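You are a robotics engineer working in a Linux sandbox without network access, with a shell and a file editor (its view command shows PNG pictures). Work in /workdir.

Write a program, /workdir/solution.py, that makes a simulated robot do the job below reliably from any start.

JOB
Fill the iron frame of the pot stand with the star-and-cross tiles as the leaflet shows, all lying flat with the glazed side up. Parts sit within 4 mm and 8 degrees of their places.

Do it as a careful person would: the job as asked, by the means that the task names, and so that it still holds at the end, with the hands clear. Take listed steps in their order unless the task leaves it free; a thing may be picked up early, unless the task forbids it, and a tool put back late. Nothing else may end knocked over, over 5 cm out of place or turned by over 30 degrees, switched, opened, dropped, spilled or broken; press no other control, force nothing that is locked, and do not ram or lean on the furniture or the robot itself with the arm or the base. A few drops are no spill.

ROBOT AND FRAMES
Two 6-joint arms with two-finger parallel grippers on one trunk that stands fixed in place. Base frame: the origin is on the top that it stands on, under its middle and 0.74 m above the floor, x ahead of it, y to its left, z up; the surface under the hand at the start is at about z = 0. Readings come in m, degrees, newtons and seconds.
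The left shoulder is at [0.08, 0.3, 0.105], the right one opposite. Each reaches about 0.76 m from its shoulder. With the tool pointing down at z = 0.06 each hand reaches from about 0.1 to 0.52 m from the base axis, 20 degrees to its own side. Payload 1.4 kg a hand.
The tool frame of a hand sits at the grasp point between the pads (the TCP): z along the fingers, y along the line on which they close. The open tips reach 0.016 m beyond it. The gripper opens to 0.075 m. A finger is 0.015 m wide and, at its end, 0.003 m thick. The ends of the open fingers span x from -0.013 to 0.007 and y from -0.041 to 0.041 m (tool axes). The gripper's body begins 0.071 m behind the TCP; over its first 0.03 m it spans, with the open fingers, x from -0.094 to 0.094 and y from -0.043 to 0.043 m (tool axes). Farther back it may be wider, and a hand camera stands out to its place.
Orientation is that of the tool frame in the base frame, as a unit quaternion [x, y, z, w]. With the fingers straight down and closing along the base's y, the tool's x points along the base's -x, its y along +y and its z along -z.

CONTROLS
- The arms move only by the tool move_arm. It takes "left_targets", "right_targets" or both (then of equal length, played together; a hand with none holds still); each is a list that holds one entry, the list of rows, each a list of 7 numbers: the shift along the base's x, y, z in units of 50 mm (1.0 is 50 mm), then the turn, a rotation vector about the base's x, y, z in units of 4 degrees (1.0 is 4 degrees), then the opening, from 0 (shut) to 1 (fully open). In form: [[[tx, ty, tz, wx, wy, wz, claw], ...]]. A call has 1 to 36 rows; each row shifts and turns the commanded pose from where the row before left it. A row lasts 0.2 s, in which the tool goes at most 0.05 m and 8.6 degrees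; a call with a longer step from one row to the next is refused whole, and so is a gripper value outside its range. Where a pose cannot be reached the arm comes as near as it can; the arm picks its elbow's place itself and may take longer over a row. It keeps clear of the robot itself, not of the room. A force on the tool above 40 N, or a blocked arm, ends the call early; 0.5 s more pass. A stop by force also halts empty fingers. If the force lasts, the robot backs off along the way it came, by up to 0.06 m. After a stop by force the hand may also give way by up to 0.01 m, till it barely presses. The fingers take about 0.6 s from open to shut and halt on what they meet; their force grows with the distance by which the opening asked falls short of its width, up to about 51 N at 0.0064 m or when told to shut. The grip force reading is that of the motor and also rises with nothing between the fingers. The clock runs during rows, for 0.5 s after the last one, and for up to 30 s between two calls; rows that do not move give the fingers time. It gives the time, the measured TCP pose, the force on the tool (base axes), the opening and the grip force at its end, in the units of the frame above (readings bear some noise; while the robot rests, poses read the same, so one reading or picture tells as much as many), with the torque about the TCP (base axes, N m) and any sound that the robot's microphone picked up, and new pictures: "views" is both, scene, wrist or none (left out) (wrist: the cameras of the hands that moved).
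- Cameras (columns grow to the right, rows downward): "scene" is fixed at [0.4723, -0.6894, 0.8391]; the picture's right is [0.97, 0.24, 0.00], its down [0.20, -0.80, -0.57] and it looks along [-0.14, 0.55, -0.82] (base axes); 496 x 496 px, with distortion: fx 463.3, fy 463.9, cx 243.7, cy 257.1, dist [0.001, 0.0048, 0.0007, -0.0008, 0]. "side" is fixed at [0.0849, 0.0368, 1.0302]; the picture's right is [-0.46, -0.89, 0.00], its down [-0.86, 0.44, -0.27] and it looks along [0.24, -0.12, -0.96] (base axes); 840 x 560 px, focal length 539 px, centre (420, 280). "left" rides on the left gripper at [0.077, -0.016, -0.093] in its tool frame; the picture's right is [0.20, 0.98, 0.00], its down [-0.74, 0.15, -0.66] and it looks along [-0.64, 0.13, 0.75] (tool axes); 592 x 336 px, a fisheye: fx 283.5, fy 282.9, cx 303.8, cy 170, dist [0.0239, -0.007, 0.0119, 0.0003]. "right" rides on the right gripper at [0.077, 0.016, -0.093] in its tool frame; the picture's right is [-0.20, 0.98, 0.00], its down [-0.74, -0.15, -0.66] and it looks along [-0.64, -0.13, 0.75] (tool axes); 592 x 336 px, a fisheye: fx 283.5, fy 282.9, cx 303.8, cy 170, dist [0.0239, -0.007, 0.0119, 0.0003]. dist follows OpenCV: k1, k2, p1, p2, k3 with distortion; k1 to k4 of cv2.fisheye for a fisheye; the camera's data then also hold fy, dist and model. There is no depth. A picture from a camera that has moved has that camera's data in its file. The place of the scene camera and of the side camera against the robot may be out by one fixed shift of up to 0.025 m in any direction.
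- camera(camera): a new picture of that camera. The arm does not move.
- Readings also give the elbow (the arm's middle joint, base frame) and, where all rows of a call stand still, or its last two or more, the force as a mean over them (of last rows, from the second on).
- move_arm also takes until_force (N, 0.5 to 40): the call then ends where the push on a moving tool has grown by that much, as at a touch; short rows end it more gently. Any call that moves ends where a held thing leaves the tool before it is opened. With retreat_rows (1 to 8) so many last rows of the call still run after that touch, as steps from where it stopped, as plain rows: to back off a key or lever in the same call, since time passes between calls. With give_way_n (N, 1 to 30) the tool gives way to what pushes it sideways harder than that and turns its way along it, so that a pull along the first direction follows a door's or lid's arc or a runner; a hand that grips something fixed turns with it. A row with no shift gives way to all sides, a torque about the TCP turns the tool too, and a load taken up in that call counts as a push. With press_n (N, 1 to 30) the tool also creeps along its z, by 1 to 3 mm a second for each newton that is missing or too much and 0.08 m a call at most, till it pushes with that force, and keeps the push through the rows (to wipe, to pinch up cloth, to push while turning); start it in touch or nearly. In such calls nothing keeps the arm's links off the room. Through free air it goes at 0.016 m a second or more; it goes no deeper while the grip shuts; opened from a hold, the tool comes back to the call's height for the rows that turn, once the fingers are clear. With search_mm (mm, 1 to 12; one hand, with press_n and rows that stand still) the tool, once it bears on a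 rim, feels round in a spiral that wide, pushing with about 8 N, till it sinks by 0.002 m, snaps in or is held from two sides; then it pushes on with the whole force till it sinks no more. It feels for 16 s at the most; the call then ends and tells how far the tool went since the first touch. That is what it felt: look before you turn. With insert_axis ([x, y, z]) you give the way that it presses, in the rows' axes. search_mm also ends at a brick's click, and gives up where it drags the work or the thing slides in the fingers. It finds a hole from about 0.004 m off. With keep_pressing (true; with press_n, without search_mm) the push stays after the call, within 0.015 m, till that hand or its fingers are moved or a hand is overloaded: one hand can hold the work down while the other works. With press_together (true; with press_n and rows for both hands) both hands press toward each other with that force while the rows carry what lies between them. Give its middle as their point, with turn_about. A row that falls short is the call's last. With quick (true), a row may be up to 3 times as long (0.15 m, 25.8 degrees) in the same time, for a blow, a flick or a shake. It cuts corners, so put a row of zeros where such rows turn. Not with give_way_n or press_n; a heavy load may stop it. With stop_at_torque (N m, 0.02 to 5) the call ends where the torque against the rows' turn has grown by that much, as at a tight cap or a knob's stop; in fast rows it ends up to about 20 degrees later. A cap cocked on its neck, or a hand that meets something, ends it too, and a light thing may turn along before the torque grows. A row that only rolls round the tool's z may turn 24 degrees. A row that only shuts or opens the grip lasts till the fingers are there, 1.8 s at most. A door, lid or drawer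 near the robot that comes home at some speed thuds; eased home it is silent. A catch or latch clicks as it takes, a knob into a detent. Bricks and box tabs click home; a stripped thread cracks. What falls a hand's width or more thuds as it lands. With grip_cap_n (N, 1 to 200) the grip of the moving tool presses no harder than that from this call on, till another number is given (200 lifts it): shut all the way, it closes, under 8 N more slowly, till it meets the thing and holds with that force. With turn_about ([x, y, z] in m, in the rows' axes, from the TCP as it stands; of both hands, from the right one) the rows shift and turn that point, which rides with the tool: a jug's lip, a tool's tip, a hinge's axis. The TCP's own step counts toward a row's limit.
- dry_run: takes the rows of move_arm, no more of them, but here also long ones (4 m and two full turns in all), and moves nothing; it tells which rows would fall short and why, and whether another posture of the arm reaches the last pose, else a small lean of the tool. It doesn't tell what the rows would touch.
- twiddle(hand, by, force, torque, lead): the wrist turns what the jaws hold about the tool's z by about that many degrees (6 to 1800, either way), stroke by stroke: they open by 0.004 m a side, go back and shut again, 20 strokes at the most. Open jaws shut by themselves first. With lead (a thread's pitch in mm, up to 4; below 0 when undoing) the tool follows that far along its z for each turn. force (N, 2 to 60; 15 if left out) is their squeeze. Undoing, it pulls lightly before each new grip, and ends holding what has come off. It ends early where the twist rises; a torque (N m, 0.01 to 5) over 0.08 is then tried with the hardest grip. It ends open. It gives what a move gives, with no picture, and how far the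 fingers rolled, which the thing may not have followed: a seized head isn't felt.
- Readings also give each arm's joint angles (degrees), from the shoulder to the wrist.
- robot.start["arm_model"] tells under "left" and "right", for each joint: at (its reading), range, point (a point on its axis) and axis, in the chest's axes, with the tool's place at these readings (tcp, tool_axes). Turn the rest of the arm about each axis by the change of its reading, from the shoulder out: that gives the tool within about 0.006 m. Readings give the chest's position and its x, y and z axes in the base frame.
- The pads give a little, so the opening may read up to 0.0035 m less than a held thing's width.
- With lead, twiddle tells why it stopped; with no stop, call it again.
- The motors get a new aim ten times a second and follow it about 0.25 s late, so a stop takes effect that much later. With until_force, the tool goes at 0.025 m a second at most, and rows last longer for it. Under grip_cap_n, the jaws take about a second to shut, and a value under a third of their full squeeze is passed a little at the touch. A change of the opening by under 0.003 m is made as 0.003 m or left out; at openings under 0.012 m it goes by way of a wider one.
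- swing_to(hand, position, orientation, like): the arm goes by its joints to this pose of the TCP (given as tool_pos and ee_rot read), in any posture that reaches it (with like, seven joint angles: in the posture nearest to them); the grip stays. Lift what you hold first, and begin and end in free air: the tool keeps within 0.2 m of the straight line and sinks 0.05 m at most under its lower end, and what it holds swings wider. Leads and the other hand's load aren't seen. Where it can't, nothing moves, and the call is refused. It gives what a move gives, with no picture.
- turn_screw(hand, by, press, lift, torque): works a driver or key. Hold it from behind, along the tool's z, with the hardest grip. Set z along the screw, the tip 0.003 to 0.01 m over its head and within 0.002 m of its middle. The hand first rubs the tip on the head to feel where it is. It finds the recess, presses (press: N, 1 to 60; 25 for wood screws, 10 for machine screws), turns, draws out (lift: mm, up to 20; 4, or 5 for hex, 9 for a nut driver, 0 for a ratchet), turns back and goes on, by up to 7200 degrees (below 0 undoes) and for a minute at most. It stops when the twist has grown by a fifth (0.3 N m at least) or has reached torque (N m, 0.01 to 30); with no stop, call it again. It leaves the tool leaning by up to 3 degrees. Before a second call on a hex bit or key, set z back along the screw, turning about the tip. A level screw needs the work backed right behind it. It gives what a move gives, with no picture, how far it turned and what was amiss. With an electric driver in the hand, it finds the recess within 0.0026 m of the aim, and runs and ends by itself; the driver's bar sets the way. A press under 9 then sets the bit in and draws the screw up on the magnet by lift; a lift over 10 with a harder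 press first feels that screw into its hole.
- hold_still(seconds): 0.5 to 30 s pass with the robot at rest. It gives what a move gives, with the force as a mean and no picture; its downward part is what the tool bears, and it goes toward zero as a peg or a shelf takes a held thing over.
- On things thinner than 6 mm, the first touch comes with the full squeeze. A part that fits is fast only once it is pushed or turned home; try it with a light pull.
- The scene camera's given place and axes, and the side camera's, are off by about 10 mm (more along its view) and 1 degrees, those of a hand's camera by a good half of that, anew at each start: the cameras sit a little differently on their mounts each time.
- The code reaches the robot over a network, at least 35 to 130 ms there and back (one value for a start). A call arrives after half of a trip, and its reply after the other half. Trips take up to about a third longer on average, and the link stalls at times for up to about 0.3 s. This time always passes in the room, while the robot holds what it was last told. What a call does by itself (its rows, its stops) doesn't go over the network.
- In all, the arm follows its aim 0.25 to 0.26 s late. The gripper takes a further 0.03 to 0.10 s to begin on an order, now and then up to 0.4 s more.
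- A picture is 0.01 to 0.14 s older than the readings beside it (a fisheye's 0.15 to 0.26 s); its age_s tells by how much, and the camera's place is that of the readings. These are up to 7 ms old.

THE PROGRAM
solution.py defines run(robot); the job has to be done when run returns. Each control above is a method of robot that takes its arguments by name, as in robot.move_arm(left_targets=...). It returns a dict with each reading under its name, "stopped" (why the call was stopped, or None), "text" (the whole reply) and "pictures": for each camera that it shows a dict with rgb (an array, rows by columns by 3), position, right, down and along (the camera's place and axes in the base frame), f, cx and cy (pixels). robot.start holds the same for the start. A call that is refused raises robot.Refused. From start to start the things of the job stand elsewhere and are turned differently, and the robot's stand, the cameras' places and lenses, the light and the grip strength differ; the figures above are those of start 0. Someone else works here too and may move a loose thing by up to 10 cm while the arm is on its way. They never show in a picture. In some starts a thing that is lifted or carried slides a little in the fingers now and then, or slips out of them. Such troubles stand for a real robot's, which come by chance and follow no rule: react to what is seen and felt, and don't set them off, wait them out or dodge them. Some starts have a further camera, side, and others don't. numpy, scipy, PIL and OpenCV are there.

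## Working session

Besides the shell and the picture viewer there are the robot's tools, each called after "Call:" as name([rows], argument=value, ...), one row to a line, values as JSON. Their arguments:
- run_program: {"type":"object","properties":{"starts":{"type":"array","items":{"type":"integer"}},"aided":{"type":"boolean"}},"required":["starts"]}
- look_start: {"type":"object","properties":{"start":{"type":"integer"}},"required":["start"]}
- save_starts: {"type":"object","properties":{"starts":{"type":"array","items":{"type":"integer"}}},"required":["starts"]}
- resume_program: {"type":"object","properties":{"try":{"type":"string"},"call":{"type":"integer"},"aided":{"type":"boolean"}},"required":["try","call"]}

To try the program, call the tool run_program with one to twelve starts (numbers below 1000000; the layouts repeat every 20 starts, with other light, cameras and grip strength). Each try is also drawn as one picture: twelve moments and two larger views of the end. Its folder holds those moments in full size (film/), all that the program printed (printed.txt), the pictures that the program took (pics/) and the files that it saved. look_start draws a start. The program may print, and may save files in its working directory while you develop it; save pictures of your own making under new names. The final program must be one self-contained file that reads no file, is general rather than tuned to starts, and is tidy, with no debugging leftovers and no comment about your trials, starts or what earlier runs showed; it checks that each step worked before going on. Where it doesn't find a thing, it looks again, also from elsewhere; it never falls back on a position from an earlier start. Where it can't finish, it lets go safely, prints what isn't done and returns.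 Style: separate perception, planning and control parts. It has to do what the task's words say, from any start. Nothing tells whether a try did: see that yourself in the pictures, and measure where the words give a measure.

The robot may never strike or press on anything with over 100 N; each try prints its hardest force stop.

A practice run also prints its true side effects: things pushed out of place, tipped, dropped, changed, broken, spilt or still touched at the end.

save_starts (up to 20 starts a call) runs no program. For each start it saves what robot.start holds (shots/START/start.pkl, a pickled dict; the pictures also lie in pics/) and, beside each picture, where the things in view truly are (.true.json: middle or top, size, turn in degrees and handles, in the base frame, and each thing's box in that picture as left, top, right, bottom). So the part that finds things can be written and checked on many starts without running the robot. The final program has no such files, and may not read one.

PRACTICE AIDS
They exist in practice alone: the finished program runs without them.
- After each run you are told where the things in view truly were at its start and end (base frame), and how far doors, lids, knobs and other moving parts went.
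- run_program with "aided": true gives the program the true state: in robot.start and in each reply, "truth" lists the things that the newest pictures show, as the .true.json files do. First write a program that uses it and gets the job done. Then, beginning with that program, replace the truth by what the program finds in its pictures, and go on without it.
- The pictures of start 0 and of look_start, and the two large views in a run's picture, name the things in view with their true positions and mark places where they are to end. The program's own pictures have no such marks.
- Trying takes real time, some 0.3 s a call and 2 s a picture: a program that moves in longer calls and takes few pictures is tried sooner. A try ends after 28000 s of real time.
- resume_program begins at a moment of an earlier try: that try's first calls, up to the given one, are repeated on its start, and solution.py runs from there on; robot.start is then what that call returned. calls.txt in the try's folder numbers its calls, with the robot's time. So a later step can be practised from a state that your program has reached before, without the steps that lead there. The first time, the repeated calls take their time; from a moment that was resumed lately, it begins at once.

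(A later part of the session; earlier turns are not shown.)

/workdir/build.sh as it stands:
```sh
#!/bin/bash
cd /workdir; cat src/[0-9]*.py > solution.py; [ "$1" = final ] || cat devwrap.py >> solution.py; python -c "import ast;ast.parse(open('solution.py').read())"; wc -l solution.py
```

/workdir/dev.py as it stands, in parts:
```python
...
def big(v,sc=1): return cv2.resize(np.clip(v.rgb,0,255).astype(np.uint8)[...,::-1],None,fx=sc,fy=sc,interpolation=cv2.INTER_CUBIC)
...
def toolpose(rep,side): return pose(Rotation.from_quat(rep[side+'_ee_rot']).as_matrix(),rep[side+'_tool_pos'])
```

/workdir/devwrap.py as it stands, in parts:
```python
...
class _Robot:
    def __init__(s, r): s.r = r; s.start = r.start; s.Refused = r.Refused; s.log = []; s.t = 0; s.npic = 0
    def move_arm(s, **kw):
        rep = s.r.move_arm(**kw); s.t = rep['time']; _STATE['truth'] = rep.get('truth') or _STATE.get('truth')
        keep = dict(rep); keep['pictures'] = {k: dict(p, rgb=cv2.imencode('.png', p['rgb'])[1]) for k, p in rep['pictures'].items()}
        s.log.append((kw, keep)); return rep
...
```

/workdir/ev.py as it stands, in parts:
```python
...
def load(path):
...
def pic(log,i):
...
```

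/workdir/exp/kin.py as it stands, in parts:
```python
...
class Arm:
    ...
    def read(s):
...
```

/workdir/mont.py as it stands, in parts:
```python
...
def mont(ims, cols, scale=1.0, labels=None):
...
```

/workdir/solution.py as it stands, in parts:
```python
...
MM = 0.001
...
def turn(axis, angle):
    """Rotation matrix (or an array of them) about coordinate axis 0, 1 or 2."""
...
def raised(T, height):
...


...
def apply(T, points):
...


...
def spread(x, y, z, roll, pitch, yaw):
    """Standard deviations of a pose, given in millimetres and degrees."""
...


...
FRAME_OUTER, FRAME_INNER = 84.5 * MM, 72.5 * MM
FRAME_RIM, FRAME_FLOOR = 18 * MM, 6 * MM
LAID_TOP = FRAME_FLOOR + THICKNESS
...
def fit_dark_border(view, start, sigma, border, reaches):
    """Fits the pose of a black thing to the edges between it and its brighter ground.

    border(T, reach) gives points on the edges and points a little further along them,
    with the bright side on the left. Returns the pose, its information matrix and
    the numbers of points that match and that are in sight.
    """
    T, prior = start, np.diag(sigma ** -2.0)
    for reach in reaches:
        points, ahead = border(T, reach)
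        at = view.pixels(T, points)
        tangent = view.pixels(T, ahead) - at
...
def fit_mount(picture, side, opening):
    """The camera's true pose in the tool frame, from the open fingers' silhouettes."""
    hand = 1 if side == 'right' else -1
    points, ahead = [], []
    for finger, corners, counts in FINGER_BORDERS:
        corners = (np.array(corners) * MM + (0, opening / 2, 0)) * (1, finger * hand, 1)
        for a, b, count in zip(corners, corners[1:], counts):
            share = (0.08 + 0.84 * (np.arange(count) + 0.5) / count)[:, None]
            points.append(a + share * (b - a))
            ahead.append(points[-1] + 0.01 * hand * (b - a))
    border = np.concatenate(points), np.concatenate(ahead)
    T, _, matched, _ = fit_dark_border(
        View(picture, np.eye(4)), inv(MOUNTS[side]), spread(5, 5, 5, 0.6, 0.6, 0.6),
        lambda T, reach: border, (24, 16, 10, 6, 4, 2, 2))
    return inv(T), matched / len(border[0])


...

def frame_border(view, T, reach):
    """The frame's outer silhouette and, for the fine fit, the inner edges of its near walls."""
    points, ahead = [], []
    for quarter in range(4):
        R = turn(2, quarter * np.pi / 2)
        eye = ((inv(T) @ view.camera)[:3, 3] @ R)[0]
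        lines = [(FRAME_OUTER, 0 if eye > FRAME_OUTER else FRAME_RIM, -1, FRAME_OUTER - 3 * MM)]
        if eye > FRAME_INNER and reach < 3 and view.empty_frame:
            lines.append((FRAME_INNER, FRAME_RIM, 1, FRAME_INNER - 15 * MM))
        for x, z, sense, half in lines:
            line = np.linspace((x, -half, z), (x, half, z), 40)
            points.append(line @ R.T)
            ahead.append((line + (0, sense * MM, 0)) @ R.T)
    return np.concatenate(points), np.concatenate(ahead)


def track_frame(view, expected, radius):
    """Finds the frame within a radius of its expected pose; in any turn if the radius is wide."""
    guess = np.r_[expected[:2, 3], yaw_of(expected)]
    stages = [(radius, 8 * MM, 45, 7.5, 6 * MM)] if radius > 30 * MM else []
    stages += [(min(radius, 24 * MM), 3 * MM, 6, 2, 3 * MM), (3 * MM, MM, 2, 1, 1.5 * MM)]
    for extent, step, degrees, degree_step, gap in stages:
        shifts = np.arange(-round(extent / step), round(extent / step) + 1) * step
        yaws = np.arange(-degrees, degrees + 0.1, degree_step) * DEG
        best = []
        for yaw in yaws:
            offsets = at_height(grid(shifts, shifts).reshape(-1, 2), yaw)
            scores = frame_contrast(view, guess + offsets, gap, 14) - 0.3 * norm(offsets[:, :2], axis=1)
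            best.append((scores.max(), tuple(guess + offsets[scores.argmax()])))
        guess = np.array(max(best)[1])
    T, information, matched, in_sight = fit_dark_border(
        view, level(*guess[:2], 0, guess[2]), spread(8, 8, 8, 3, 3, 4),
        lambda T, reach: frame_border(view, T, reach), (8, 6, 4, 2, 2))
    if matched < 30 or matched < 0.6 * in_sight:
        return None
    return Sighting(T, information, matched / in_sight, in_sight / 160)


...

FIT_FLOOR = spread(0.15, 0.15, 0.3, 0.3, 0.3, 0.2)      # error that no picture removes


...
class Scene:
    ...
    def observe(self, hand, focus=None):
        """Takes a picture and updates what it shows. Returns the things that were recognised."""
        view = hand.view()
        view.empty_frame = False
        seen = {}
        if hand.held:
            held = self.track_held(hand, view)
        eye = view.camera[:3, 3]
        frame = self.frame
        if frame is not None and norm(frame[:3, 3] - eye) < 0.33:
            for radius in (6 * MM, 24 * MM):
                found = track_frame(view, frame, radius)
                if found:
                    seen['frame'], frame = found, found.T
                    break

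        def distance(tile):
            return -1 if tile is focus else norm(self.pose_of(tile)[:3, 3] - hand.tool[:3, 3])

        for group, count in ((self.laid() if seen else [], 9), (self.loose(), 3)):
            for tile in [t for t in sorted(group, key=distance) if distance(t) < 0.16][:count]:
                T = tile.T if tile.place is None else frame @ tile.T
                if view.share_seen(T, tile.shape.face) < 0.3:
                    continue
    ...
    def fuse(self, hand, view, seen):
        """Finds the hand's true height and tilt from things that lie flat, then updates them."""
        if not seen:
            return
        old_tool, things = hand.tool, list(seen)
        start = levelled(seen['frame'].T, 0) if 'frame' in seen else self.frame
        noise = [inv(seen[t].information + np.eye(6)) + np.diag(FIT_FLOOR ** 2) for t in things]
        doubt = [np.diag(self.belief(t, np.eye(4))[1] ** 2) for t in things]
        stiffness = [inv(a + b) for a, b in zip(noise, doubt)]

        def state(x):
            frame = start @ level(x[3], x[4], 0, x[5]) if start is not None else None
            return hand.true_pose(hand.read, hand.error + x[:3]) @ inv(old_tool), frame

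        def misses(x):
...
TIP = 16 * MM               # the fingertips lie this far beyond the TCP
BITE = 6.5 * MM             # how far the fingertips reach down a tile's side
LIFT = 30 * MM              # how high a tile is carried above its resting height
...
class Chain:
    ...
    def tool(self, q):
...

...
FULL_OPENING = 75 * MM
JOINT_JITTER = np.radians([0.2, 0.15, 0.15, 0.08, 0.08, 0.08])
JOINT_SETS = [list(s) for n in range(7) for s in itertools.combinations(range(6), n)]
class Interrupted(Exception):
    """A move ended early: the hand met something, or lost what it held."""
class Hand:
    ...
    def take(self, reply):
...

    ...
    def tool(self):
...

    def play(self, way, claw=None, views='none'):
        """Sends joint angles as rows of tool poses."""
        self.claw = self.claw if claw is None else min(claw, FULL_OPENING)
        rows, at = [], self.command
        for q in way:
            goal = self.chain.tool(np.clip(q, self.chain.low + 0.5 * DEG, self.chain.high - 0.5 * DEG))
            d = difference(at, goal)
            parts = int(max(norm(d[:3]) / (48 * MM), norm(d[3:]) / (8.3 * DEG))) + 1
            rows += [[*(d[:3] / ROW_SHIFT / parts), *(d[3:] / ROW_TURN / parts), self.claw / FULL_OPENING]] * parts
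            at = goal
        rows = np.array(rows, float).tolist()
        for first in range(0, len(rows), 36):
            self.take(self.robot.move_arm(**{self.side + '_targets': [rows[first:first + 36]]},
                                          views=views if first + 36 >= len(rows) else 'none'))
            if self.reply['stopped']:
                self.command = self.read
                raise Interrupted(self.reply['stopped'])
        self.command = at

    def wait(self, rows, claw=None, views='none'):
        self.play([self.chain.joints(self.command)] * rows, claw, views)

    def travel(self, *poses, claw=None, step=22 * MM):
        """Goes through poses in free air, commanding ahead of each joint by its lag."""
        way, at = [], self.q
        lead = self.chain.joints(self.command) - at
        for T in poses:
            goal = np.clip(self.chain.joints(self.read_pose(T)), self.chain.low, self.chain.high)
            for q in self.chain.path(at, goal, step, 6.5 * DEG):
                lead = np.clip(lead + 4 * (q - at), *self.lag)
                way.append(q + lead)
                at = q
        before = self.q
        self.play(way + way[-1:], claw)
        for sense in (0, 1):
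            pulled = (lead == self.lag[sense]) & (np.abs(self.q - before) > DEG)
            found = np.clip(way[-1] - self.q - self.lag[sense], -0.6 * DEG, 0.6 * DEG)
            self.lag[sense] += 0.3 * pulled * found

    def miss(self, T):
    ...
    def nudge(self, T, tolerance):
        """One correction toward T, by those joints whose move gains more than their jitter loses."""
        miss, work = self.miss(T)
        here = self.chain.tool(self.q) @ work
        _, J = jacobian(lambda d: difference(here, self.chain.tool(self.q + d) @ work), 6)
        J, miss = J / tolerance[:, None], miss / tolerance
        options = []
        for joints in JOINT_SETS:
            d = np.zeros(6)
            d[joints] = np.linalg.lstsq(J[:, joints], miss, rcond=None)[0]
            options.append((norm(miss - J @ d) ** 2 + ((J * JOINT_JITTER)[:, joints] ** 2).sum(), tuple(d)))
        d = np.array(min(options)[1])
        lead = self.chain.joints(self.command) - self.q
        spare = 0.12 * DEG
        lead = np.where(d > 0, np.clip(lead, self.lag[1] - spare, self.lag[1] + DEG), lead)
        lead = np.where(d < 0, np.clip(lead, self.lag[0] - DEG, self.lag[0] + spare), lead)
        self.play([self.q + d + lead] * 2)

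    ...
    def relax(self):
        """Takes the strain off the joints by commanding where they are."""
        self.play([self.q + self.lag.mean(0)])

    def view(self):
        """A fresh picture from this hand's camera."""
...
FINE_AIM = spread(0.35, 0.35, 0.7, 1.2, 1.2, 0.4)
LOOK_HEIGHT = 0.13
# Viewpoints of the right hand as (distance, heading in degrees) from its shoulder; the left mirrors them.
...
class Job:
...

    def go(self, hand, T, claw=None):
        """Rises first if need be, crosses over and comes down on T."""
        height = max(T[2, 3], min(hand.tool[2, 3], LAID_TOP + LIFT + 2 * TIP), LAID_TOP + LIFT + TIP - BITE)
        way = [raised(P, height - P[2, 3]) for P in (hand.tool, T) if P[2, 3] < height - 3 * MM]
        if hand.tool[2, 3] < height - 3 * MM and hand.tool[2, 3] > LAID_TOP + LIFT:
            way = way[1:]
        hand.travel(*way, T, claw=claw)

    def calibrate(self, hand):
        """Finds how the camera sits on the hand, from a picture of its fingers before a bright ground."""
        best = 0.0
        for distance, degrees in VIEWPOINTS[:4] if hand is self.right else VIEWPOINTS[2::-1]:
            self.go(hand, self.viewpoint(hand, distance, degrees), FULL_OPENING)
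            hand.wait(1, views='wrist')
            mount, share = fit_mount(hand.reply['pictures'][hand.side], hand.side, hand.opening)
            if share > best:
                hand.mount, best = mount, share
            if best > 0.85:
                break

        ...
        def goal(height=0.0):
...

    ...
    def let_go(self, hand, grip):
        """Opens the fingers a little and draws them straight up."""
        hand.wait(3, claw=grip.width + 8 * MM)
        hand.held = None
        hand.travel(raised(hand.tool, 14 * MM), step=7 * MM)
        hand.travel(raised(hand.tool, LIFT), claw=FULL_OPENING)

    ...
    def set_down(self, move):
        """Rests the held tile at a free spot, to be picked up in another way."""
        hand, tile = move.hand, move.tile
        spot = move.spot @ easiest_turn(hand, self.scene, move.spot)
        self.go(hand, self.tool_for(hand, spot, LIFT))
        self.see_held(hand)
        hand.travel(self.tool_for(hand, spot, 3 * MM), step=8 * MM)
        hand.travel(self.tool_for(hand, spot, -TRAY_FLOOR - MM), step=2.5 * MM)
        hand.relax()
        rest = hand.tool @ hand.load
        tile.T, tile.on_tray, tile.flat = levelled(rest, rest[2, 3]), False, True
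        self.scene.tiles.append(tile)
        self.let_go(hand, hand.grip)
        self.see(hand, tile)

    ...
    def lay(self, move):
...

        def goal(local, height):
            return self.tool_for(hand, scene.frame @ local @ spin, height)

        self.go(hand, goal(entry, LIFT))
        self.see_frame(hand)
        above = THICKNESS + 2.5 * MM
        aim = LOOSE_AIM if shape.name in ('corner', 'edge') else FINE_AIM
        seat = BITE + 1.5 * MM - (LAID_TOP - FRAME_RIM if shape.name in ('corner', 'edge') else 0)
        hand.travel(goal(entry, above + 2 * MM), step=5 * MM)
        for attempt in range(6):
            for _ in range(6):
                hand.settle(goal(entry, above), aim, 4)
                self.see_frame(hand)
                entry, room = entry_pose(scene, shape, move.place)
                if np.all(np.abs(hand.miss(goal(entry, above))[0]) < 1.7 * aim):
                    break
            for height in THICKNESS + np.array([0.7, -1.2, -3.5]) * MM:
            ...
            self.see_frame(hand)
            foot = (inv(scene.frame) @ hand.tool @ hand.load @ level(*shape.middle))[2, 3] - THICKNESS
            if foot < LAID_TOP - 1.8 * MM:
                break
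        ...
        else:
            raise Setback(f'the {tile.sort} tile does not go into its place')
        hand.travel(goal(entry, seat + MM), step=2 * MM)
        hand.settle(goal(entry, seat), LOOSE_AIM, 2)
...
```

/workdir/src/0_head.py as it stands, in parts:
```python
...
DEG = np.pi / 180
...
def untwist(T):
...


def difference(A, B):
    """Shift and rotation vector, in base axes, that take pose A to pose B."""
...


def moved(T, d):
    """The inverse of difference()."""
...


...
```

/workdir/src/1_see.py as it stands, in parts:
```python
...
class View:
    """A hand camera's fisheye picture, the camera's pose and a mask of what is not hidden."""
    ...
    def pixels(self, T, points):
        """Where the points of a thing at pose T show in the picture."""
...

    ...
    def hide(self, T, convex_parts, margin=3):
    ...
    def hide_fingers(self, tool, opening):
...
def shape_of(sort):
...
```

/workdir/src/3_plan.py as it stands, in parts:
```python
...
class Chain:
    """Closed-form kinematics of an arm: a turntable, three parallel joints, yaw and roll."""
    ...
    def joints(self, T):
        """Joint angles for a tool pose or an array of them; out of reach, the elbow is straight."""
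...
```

View /workdir/v/a.png

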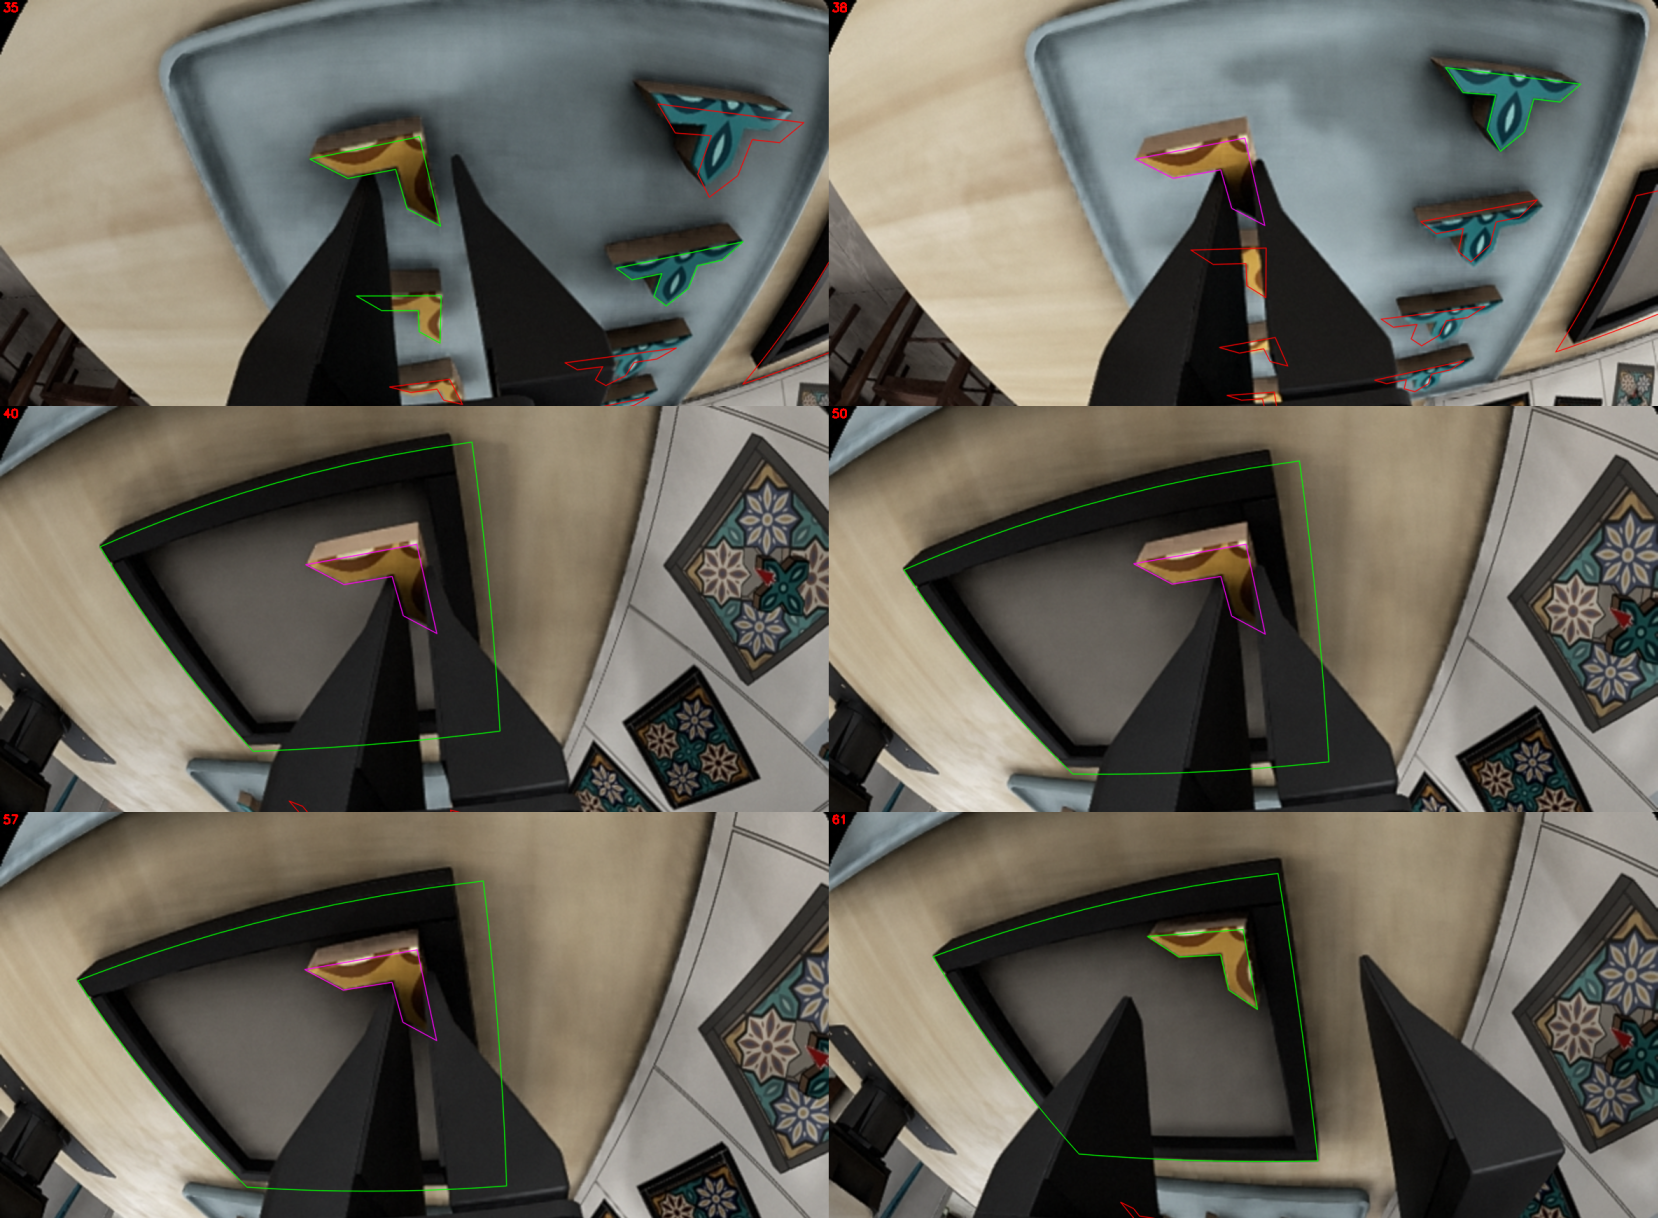

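```bash
cd /workdir; python - <<'E'
from ev import *
st,log,ev=load('runs/005_start2'); ch=Chain(st['arm_model']['right'],np.array(st['chest position'])); C=toolpose(st,'right')
for i,(kw,r) in enumerate(log):
    if 'right_targets' not in kw: continue
    for row in kw['right_targets'][0]: C=moved(C,np.r_[np.array(row[:3])*.05,np.array(row[3:6])*4*DEG])
    o=r.get('right hand out of reach, approached as far as the arm can')
    if i>55 and (i<72 or o or i%6==0): print(i+1,(ch.joints(C)-ch.joints(toolpose(r,'right')))/DEG,norm(difference(C,toolpose(r,'right'))[3:])/DEG,o)
    if o: C=toolpose(r,'right')
E
```

```text
57 [ 0.59  0.89 -1.14 -3.76 -1.08  1.03] 4.170003571401013 None
58 [ 0.67  0.95 -1.24 -4.06 -1.2   1.1 ] 4.528565229140575 row 1 (row 1: the arm can't take that pose from this posture; short by 0.0 m and 4.0 degrees)
59 [-0.58 -5.2   7.2  -1.39  0.61 -0.42] 0.8078205400722815 row 3 (row 3: joint 4 at its end (1 is at the shoulder); short by 0.008 m and 0.0 degrees)
60 [ -0.09   6.51 -17.28   7.16   0.14  -0.09] 3.6150983163338237 row 1 (row 1: joint 4 at its end (1 is at the shoulder); short by 0.024 m and 1.0 degrees)
61 [-0.01 -0.01  0.04 -0.03  0.   -0.01] 2.5870804423672588e-14 None
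62 [-1.23 -1.08  0.59 -0.75  1.18 -1.66] 1.5116031286128162 None
63 [-1.22 -1.1   0.62 -0.72  1.18 -1.4 ] 1.4923303924868236 None
64 [ 0.17 -1.11 -0.13 -0.01 -0.92 -1.69] 2.3215514137645 None
65 [ 0.07 -0.77 -0.92  0.68 -0.82 -1.17] 1.7135950716057475 None
66 [-0.7   1.62 -0.33  0.25 -0.55 -1.15] 1.6912834278905913 None
67 [-0.68  1.62 -0.47  0.56 -0.56 -1.02] 1.816936220996876 None
68 [ 0.1   1.45 -1.81  1.47  0.28  0.67] 1.1961518869254943 None
69 [ 0.08  1.42 -1.79  1.29  0.35  0.12] 0.9724242099026753 None
70 [-0.58  1.67  1.72 -2.19 -0.44  0.51] 1.6645480101390546 None
71 [-0.5   1.72  1.61 -2.11 -0.21  0.46] 1.5404441448227721 None
72 [ 0.33  1.03  2.23 -1.72 -0.03  0.14] 1.541825707362385 None
73 [ 0.94  0.9   1.6  -0.88 -1.5   0.05] 2.2725562118976503 None
79 [ 1.11  2.29  1.46  0.42 -1.81 -0.53] 4.801528474691843 None
85 [-0.35 -0.27  0.61 -0.25 -1.42 -1.8 ] 2.0811610982015782 None
91 [-0.53  0.81  1.85 -1.47  0.05  0.49] 1.5431257930494364 None
97 [-0.52  0.96  2.1  -1.07 -1.01  0.05] 2.3433835805121888 None
103 [-0.7   2.96  1.53  0.64  0.98  0.17] 5.253995100892067 None
109 [  49.65  -15.61   22.45  -22.78   -1.9  -109.4 ] 157.4935633973612 row 2 (row 2: joint 4 at its end (1 is at the shoulder); short by 0.008 m and 0.0 degrees)
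```

```bash
cd /workdir; python - <<'E'
import re
def sub(f,a,b,n=1):
    s=open('src/'+f).read(); assert a in s,(f,a); open('src/'+f,'w').write(s.replace(a,b) if n==0 else s.replace(a,b,n))
open('sub.py','w').write('''def sub(f,a,b,n=1):
    import glob; f=glob.glob('/workdir/src/%s*.py'%f)[0]
    s=open(f).read(); assert a in s,(f,a); open(f,'w').write(s.replace(a,b) if n==0 else s.replace(a,b,n))
def between(f,a,b,new):
    import glob; f=glob.glob('/workdir/src/%s*.py'%f)[0]
    s=open(f).read(); i=s.index(a); j=s.index(b,i); open(f,'w').write(s[:i]+new+s[j:])
''')
from sub import *
sub('0','FRAME_RIM, FRAME_FLOOR = 18 * MM, 6 * MM','FRAME_RIM, FRAME_FLOOR = 18 * MM, 7 * MM')
between('2','def frame_border','def track_frame','''def frame_border(view, T):
    """Points on the frame's outer silhouette, and points a little further along it."""
    points, ahead = [], []
    for quarter in range(4):
        R = turn(2, quarter * np.pi / 2)
        z = 0 if ((inv(T) @ view.camera)[:3, 3] @ R)[0] > FRAME_OUTER else FRAME_RIM
        line = np.linspace((FRAME_OUTER, 3 * MM - FRAME_OUTER, z), (FRAME_OUTER, FRAME_OUTER - 3 * MM, z), 40)
        points.append(line @ R.T)
        ahead.append((line - (0, MM, 0)) @ R.T)
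    return np.concatenate(points), np.concatenate(ahead)


''')
sub('2','lambda T, reach: frame_border(view, T, reach)','lambda T: frame_border(view, T)')
sub('2','matched < 30 or matched < 0.6 * in_sight','matched < 30 or matched < 0.87 * in_sight')
sub('1','border(T, reach)','border(T)',0); sub('1','lambda T, reach: border','lambda T: border')
sub('2','        view.empty_frame = False\n','',0)
sub('2','''            for radius in (6 * MM, 24 * MM):
                found = track_frame(view, frame, radius)
                if found:
                    seen['frame'], frame = found, found.T
                    break
''','''            found = track_frame(view, frame, 24 * MM)
            if found:
                seen['frame'], frame = found, found.T
''')
sub('2','''FIT_FLOOR = spread(0.15, 0.15, 0.3, 0.3, 0.3, 0.2)      # error that no picture removes
''','''def scatter(sighting, view, radius):
    """Covariance of a sighting: its picture's noise, and what the thing's model may be off."""
    C = inv(sighting.information + np.eye(6)) + np.diag(np.r_[[0.12 * MM] * 3, [0.3 * MM / radius] * 3] ** 2)
    ray = (inv(sighting.T) @ view.camera)[:3, 3]
    C[:3, :3] += np.outer(ray, ray) * (0.2 * MM / radius) ** 2
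    return C
''')
sub('2',"noise = [inv(seen[t].information + np.eye(6)) + np.diag(FIT_FLOOR ** 2) for t in things]","noise = [scatter(seen[t], view, FRAME_OUTER if t == 'frame' else t.shape.radius) for t in things]")
between('4',"            if self.reply['stopped']:","    def wait",'''            fell_short = any(key.startswith(self.side + ' hand out of reach') for key in self.reply)
            if self.reply['stopped'] or fell_short:
                reason = self.reply['stopped'] or 'the arm fell short'
                self.resume()
                raise Interrupted(reason)
        self.command = at

    def resume(self):
        """After a move that ended early, commands the very pose that the arm is in."""
        self.command = self.read
        try:
            self.take(self.robot.swing_to(
                hand=self.side, position=self.reply[self.side + '_tool_pos'],
                orientation=self.reply[self.side + '_ee_rot'], like=self.reply[self.side + '_joint angles']))
        except self.robot.Refused:
            pass

''')
sub('4','''        for sense in (0, 1):
            pulled = (lead == self.lag[sense]) & (np.abs(self.q - before) > DEG)
            found = np.clip(way[-1] - self.q - self.lag[sense], -0.6 * DEG, 0.6 * DEG)
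            self.lag[sense] += 0.3 * pulled * found
''','''        if self.read[2, 3] < FREE_AIR:
            return
        if np.abs(self.q - at).max() > 3 * DEG:
            self.resume()
            raise Interrupted('the arm did not get where it was sent')
        for sense in (0, 1):
            pulled = (lead == self.lag[sense]) & (np.abs(self.q - before) > DEG)
            found = np.clip(way[-1] - self.q - self.lag[sense], -0.6 * DEG, 0.6 * DEG)
            self.lag[sense] += 0.3 * pulled * found
''')
sub('4',"JOINT_JITTER =","FREE_AIR = 50 * MM          # with its TCP above this the hand touches nothing\nJOINT_JITTER =")
sub('4','''        self.play([self.q + d + lead] * 2)''','''        aim = self.q + d + lead
        while norm(difference(self.read, self.chain.tool(aim))[3:]) > 3.4 * DEG:
            aim = self.q + 0.9 * (aim - self.q)
        self.play([aim] * 2)''')
sub('4','self.play([self.q + self.lag.mean(0)])','self.play([np.clip(self.chain.joints(self.command), *(self.q + 0.6 * self.lag))])')
between('5','    def go(','    def calibrate','''    def go(self, hand, T, claw=None):
        """Rises first if need be, crosses over and comes down on T."""
        for _ in range(3):
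            if hand.tool[2, 3] < CRUISE - 8 * MM:
                hand.travel(raised(hand.tool, CRUISE - hand.tool[2, 3]), step=10 * MM)
        if hand.tool[2, 3] < CRUISE - 12 * MM:
            raise Interrupted('the hand does not rise')
        over = [raised(T, CRUISE - T[2, 3])] if T[2, 3] < CRUISE - 4 * MM else []
        hand.travel(*over, T, claw=claw)

''')
sub('5','LOOK_HEIGHT = 0.13','CRUISE = LAID_TOP + LIFT + TIP - BITE       # the TCP\'s least height on the way\nLOOK_HEIGHT = 0.125')
sub('5','''        hand.wait(3, claw=grip.width + 8 * MM)
        hand.held = None
        hand.travel(raised(hand.tool, 14 * MM), step=7 * MM)
        hand.travel(raised(hand.tool, LIFT), claw=FULL_OPENING)''','''        hand.relax()
        hand.held = None
        hand.wait(2, claw=grip.width + 8 * MM)
        above = raised(hand.tool, CRUISE - hand.tool[2, 3])
        hand.travel(above, step=6 * MM)
        hand.wait(2, claw=FULL_OPENING)''')
sub('5','''        hand.relax()
        rest =''','''        rest =''')
sub('5','''        seat = BITE + 1.5 * MM - (LAID_TOP - FRAME_RIM if shape.name in ('corner', 'edge') else 0)
''','')
sub('5','''        hand.travel(goal(entry, seat + MM), step=2 * MM)''','''        bite = -apply(inv(hand.load), np.array([[6.5 * MM, 0, TIP], [-6.5 * MM, 0, TIP]]))[:, 2].min()
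        seat = bite + 2 * MM - (LAID_TOP - FRAME_RIM if shape.name in ('corner', 'edge') else 0)
        hand.travel(goal(entry, seat + MM), step=2 * MM)''')
s=open('devwrap.py').read()
s=s.replace("    def move_arm(s, **kw):\n        rep = s.r.move_arm(**kw);","    def swing_to(s, **kw): return s.move_arm('swing_to', **kw)\n    def move_arm(s, name='move_arm', **kw):\n        rep = getattr(s.r, name)(**kw);").replace("rep['pictures'].items()","rep.get('pictures', {}).items()")
open('devwrap.py','w').write(s)
E
./build.sh; cat >> solution.py <<'E'
_sv = Job.survey
def _s2(self):
    _sv(self); h=self.right; a=h.read; t=h.reply['time']; h.resume(); print('resume', difference(a,h.read).round(4), h.reply['time']-t, h.reply['text'][-300:])
Job.survey=_s2
E
```

```text
1514 solution.py
```

Call:
run_program(starts=[2,14,7], aided=true)

```text
start 2: the program ran to its end; ended at 126 s after 46 calls; force stops 0; side effects: tiling corner0 is still touched; picture: runs/006_start2/film.png
truly, at the start (base frame, m): iron tile frame middle [0.396, -0.223, 0.009], turned -85.0 degrees; teal edge tile middle [0.273, -0.451, 0.014], turned -94.0 degrees; yellow corner tile middle [0.344, -0.574, 0.014], turned -96.0 degrees; cream star tile middle [0.422, 0.118, 0.014], turned -90.0 degrees; teal edge tile middle [0.342, -0.449, 0.014], turned -87.0 degrees; yellow corner tile middle [0.416, -0.57, 0.014], turned -81.0 degrees; yellow corner tile middle [0.482, -0.573, 0.014], turned -90.0 degrees; teal edge tile middle [0.411, -0.451, 0.014], turned -92.0 degrees; blue star tile middle [0.427, -0.022, 0.014], turned -83.0 degrees; blue star tile middle [0.246, 0.112, 0.014], turned -97.0 degrees; teal edge tile middle [0.48, -0.448, 0.014], turned -85.0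 degrees; cream star tile middle [0.251, -0.028, 0.014], turned -76.0 degrees; yellow corner tile middle [0.279, -0.571, 0.014], turned -86.0 degrees; teal cross tile middle [0.337, 0.045, 0.014], turned -83.0 degrees; edge tile tray middle [0.375, -0.5, 0.007], turned -90.0 degrees; star tile tray middle [0.337, 0.045, 0.007], turned -88.0 degrees
truly, at the end (base frame, m): iron tile frame middle [0.396, -0.223, 0.009], turned -85.0 degrees; teal edge tile middle [0.273, -0.451, 0.014], turned -94.0 degrees; yellow corner tile middle [0.344, -0.574, 0.014], turned -96.0 degrees; cream star tile middle [0.422, 0.118, 0.014], turned -90.0 degrees; teal edge tile middle [0.342, -0.449, 0.014], turned -87.0 degrees; yellow corner tile middle [0.416, -0.57, 0.014], turned -81.0 degrees; yellow corner tile middle [0.482, -0.573, 0.014], turned -90.0 degrees; teal edge tile middle [0.411, -0.451, 0.014], turned -92.0 degrees; blue star tile middle [0.427, -0.022, 0.014], turned -83.0 degrees; blue star tile middle [0.246, 0.112, 0.014], turned -97.0 degrees; teal edge tile middle [0.48, -0.448, 0.014], turned -85.0 degrees; cream star tile middle [0.251, -0.028, 0.014], turned -76.0 degrees; yellow corner tile middle [0.443, -0.169, 0.05], turned -173.0 degrees; teal cross tile middle [0.337, 0.045, 0.014], turned -83.0 degrees; pot stand leaflet middle [0.648, -0.215, 0.133], turned -92.0 degrees; star tile tray middle [0.337, 0.045, 0.007], turned -88.0 degrees
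resume [ 0.      0.     -0.0002  0.0001 -0.      0.0019] 5.799999999999997 .2, -0.5]
right_ft_torque: [0.01, 0.01, 0.0]
right_gripper_width: 0.075
right_grip_force: 0.1
right_joint angles: [-38.6, 0.6, 0.0, 105.2, 79.1, 91.4, 1.4]
right_elbow: [0.0779, -0.3141, 0.3689]
chest position: [0.0002, -0.0001, 0.1049]
chest axes: [[1.0, 0.0, 0.0], [0.0, 1.0, 0.0], [0.0, 0.0, 1.0]]
Setback: the frame is not where it was
calls 46 time 125.8

start 14: the program ran to its end; ended at 185 s after 55 calls; force stops 0; side effects: tiling corner0 is still touched; picture: runs/006_start14/film.png
truly, at the start (base frame, m): iron tile frame middle [0.312, -0.21, 0.009], turned -64.0 degrees; teal edge tile middle [0.219, -0.448, 0.014], turned -98.0 degrees; yellow corner tile middle [0.281, -0.576, 0.014], turned -100.0 degrees; cream star tile middle [0.394, 0.131, 0.014], turned -92.0 degrees; teal edge tile middle [0.288, -0.451, 0.014], turned -91.0 degrees; yellow corner tile middle [0.354, -0.576, 0.014], turned -85.0 degrees; yellow corner tile middle [0.419, -0.584, 0.014], turned -94.0 degrees; teal edge tile middle [0.357, -0.457, 0.014], turned -96.0 degrees; blue star tile middle [0.395, -0.009, 0.014], turned -85.0 degrees; blue star tile middle [0.218, 0.131, 0.014], turned -99.0 degrees; teal edge tile middle [0.426, -0.46, 0.014], turned -89.0 degrees; cream star tile middle [0.219, -0.009, 0.014], turned -78.0 degrees; yellow corner tile middle [0.216, -0.568, 0.014], turned -90.0 degrees; teal cross tile middle [0.306, 0.061, 0.014], turned -85.0 degrees; edge tile tray middle [0.318, -0.504, 0.007], turned -94.0 degrees; star tile tray middle [0.306, 0.061, 0.007], turned -90.0 degrees
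truly, at the end (base frame, m): iron tile frame middle [0.312, -0.21, 0.009], turned -64.0 degrees; teal edge tile middle [0.219, -0.448, 0.014], turned -98.0 degrees; yellow corner tile middle [0.281, -0.576, 0.014], turned -100.0 degrees; cream star tile middle [0.394, 0.131, 0.014], turned -92.0 degrees; teal edge tile middle [0.288, -0.451, 0.014], turned -91.0 degrees; yellow corner tile middle [0.354, -0.576, 0.014], turned -85.0 degrees; yellow corner tile middle [0.419, -0.584, 0.014], turned -94.0 degrees; teal edge tile middle [0.357, -0.457, 0.014], turned -96.0 degrees; blue star tile middle [0.395, -0.009, 0.014], turned -85.0 degrees; blue star tile middle [0.218, 0.131, 0.014], turned -99.0 degrees; teal edge tile middle [0.426, -0.46, 0.014], turned -89.0 degrees; cream star tile middle [0.219, -0.009, 0.014], turned -78.0 degrees; yellow corner tile middle [0.29, -0.269, 0.051], turned 26.0 degrees; teal cross tile middle [0.306, 0.061, 0.014], turned -85.0 degrees; edge tile tray middle [0.318, -0.504, 0.007], turned -94.0 degrees; star tile tray middle [0.306, 0.061, 0.007], turned -90.0 degrees
resume [ 0.0001  0.0005  0.0007  0.0005 -0.0019  0.0017] 5.299999999999983  2.0, 0.9]
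right_ft_torque: [-0.05, 0.0, -0.02]
right_gripper_width: 0.0751
right_grip_force: 0.1
right_joint angles: [44.9, 29.8, 0.0, 65.8, 69.9, 89.9, -0.1]
right_elbow: [0.167, -0.1932, 0.3338]
chest position: [0.0, -0.0001, 0.1049]
chest axes: [[1.0, 0.0, 0.0], [0.0, 1.0, 0.0], [0.0, 0.0, 1.0]]
Setback: the frame is not where it was
calls 55 time 185.4

start 7: the program ran to its end; ended at 270 s after 136 calls; force stops 0; side effects: tiling corner2 is still touched; picture: runs/006_start7/film.png
truly, at the start (base frame, m): iron tile frame middle [0.41, -0.218, 0.009], turned -56.0 degrees; teal edge tile middle [0.273, -0.451, 0.014], turned -94.0 degrees; yellow corner tile middle [0.344, -0.574, 0.014], turned -96.0 degrees; cream star tile middle [0.463, 0.13, 0.014], turned -92.0 degrees; teal edge tile middle [0.342, -0.449, 0.014], turned -87.0 degrees; yellow corner tile middle [0.416, -0.57, 0.014], turned -81.0 degrees; yellow corner tile middle [0.482, -0.573, 0.014], turned -90.0 degrees; teal edge tile middle [0.411, -0.451, 0.014], turned -92.0 degrees; blue star tile middle [0.463, -0.01, 0.014], turned -85.0 degrees; blue star tile middle [0.287, 0.13, 0.014], turned -99.0 degrees; teal edge tile middle [0.48, -0.448, 0.014], turned -85.0 degrees; cream star tile middle [0.287, -0.01, 0.014], turned -78.0 degrees; yellow corner tile middle [0.279, -0.571, 0.014], turned -86.0 degrees; teal cross tile middle [0.375, 0.06, 0.014], turned -85.0 degrees; edge tile tray middle [0.375, -0.5, 0.007], turned -90.0 degrees; star tile tray middle [0.375, 0.06, 0.007], turned -90.0 degrees
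truly, at the end (base frame, m): iron tile frame middle [0.41, -0.218, 0.009], turned -56.0 degrees; teal edge tile middle [0.273, -0.451, 0.014], turned -94.0 degrees; yellow corner tile middle [0.335, -0.202, 0.015], turned -56.0 degrees; cream star tile middle [0.463, 0.13, 0.014], turned -92.0 degrees; teal edge tile middle [0.342, -0.449, 0.014], turned -87.0 degrees; yellow corner tile middle [0.394, -0.295, 0.049], turned 34.0 degrees; yellow corner tile middle [0.482, -0.573, 0.014], turned -90.0 degrees; teal edge tile middle [0.411, -0.451, 0.014], turned -92.0 degrees; blue star tile middle [0.463, -0.01, 0.014], turned -85.0 degrees; blue star tile middle [0.287, 0.13, 0.014], turned -99.0 degrees; teal edge tile middle [0.48, -0.448, 0.014], turned -85.0 degrees; cream star tile middle [0.287, -0.01, 0.014], turned -78.0 degrees; yellow corner tile middle [0.484, -0.232, 0.015], turned 122.0 degrees; teal cross tile middle [0.375, 0.06, 0.014], turned -85.0 degrees; edge tile tray middle [0.375, -0.5, 0.007], turned -90.0 degrees; pot stand leaflet middle [0.644, -0.24, 0.133], turned -90.0 degrees
resume [ 0.0001  0.0002 -0.0003  0.0019 -0.0007 -0.    ] 5.900000000000006  -0.2, 0.3]
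right_ft_torque: [0.02, 0.0, 0.01]
right_gripper_width: 0.0751
right_grip_force: 0.0
right_joint angles: [-39.5, -0.7, 0.0, 106.6, 77.3, 89.7, 0.6]
right_elbow: [0.073, -0.311, 0.369]
chest position: [0.0002, 0.0001, 0.1049]
chest axes: [[1.0, 0.0, 0.0], [0.0, 1.0, 0.0], [0.0, 0.0, 1.0]]
Setback: the frame is not where it was
calls 136 time 270.1
```

```bash
cd /workdir; cat > t9.py <<'E'
from ev import *
ims=[]
for p in sys.argv[1:]:
    p,_,k=p.partition(':'); st,log,ev=load('runs/'+p); E=[e for e in ev if e[2]=='obs']; e=E[-1] if not k else [e for e in E if e[0]==int(k)][0]; o=e[3]; side,pc=pic(log,e[0]-1)
    v=View(pc,o['tool']@o['mount']); v.hide_fingers(o['tool'],log[e[0]-1][1][side+'_gripper_width'])
    if o['held']: v.hide(o['tool']@o['load'],shape_of(o['held']).solid)
    import dev; f0=dev.fit_dark_border; im=big(v); im[v.clear==0]//=2
    def f(view,start,*a):
        r=f0(view,start,*a); print(p,r[2:],untwist(inv(o['frame'])@start)*[1e3,1e3,1e3,57,57,57],untwist(inv(start)@r[0])*[1e3,1e3,1e3,57,57,57])
        for T,c in ((o['frame'],(0,0,255)),(start,(255,0,0)),(r[0],(0,255,0))):
            for u in v.pixels(T,frame_border(v,T)[0])[::2]: cv2.circle(im,tuple(u.round().astype(int)),1,c,-1)
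        return r
    dev.fit_dark_border=f; track_frame(v,o['frame'],.024); dev.fit_dark_border=f0; ims.append(im[:290])
cv2.imwrite('v/a.png',mont(ims,2))
E
python t9.py 006_start2 006_start14 006_start7 005_start2:50; python ev.py 006_start14 | cut -c1-150 | head -32
```

```text
006_start2 (np.int64(77), np.int64(100)) [5.54 4.4  0.   0.   0.   0.99] [-0.45  0.09  0.5   0.74 -0.14 -0.92]
006_start14 (np.int64(65), np.int64(99)) [ -4.94 -20.02   0.     0.     0.     2.98] [ 1.9   2.81 -4.    1.2  -0.02 -1.19]
006_start7 (np.int64(86), np.int64(119)) [5.5  1.31 0.   0.   0.   0.  ] [-0.07  1.06 -1.09  0.09  0.38  0.65]
005_start2 (np.int64(76), np.int64(95)) [ 0.  0.  0.  0.  0. -0.] [-0.    0.01  0.    0.08 -0.01 -0.  ]Traceback (most recent call last):
  File "/workdir/ev.py", line 30, in <module>
    if sys.argv[2]=='pic': sheet(p,[int(x) for x in sys.argv[3].split(',')],*[int(x) for x in sys.argv[4:]])
       ~~~~~~~~^^^
IndexError: list index out of range
```

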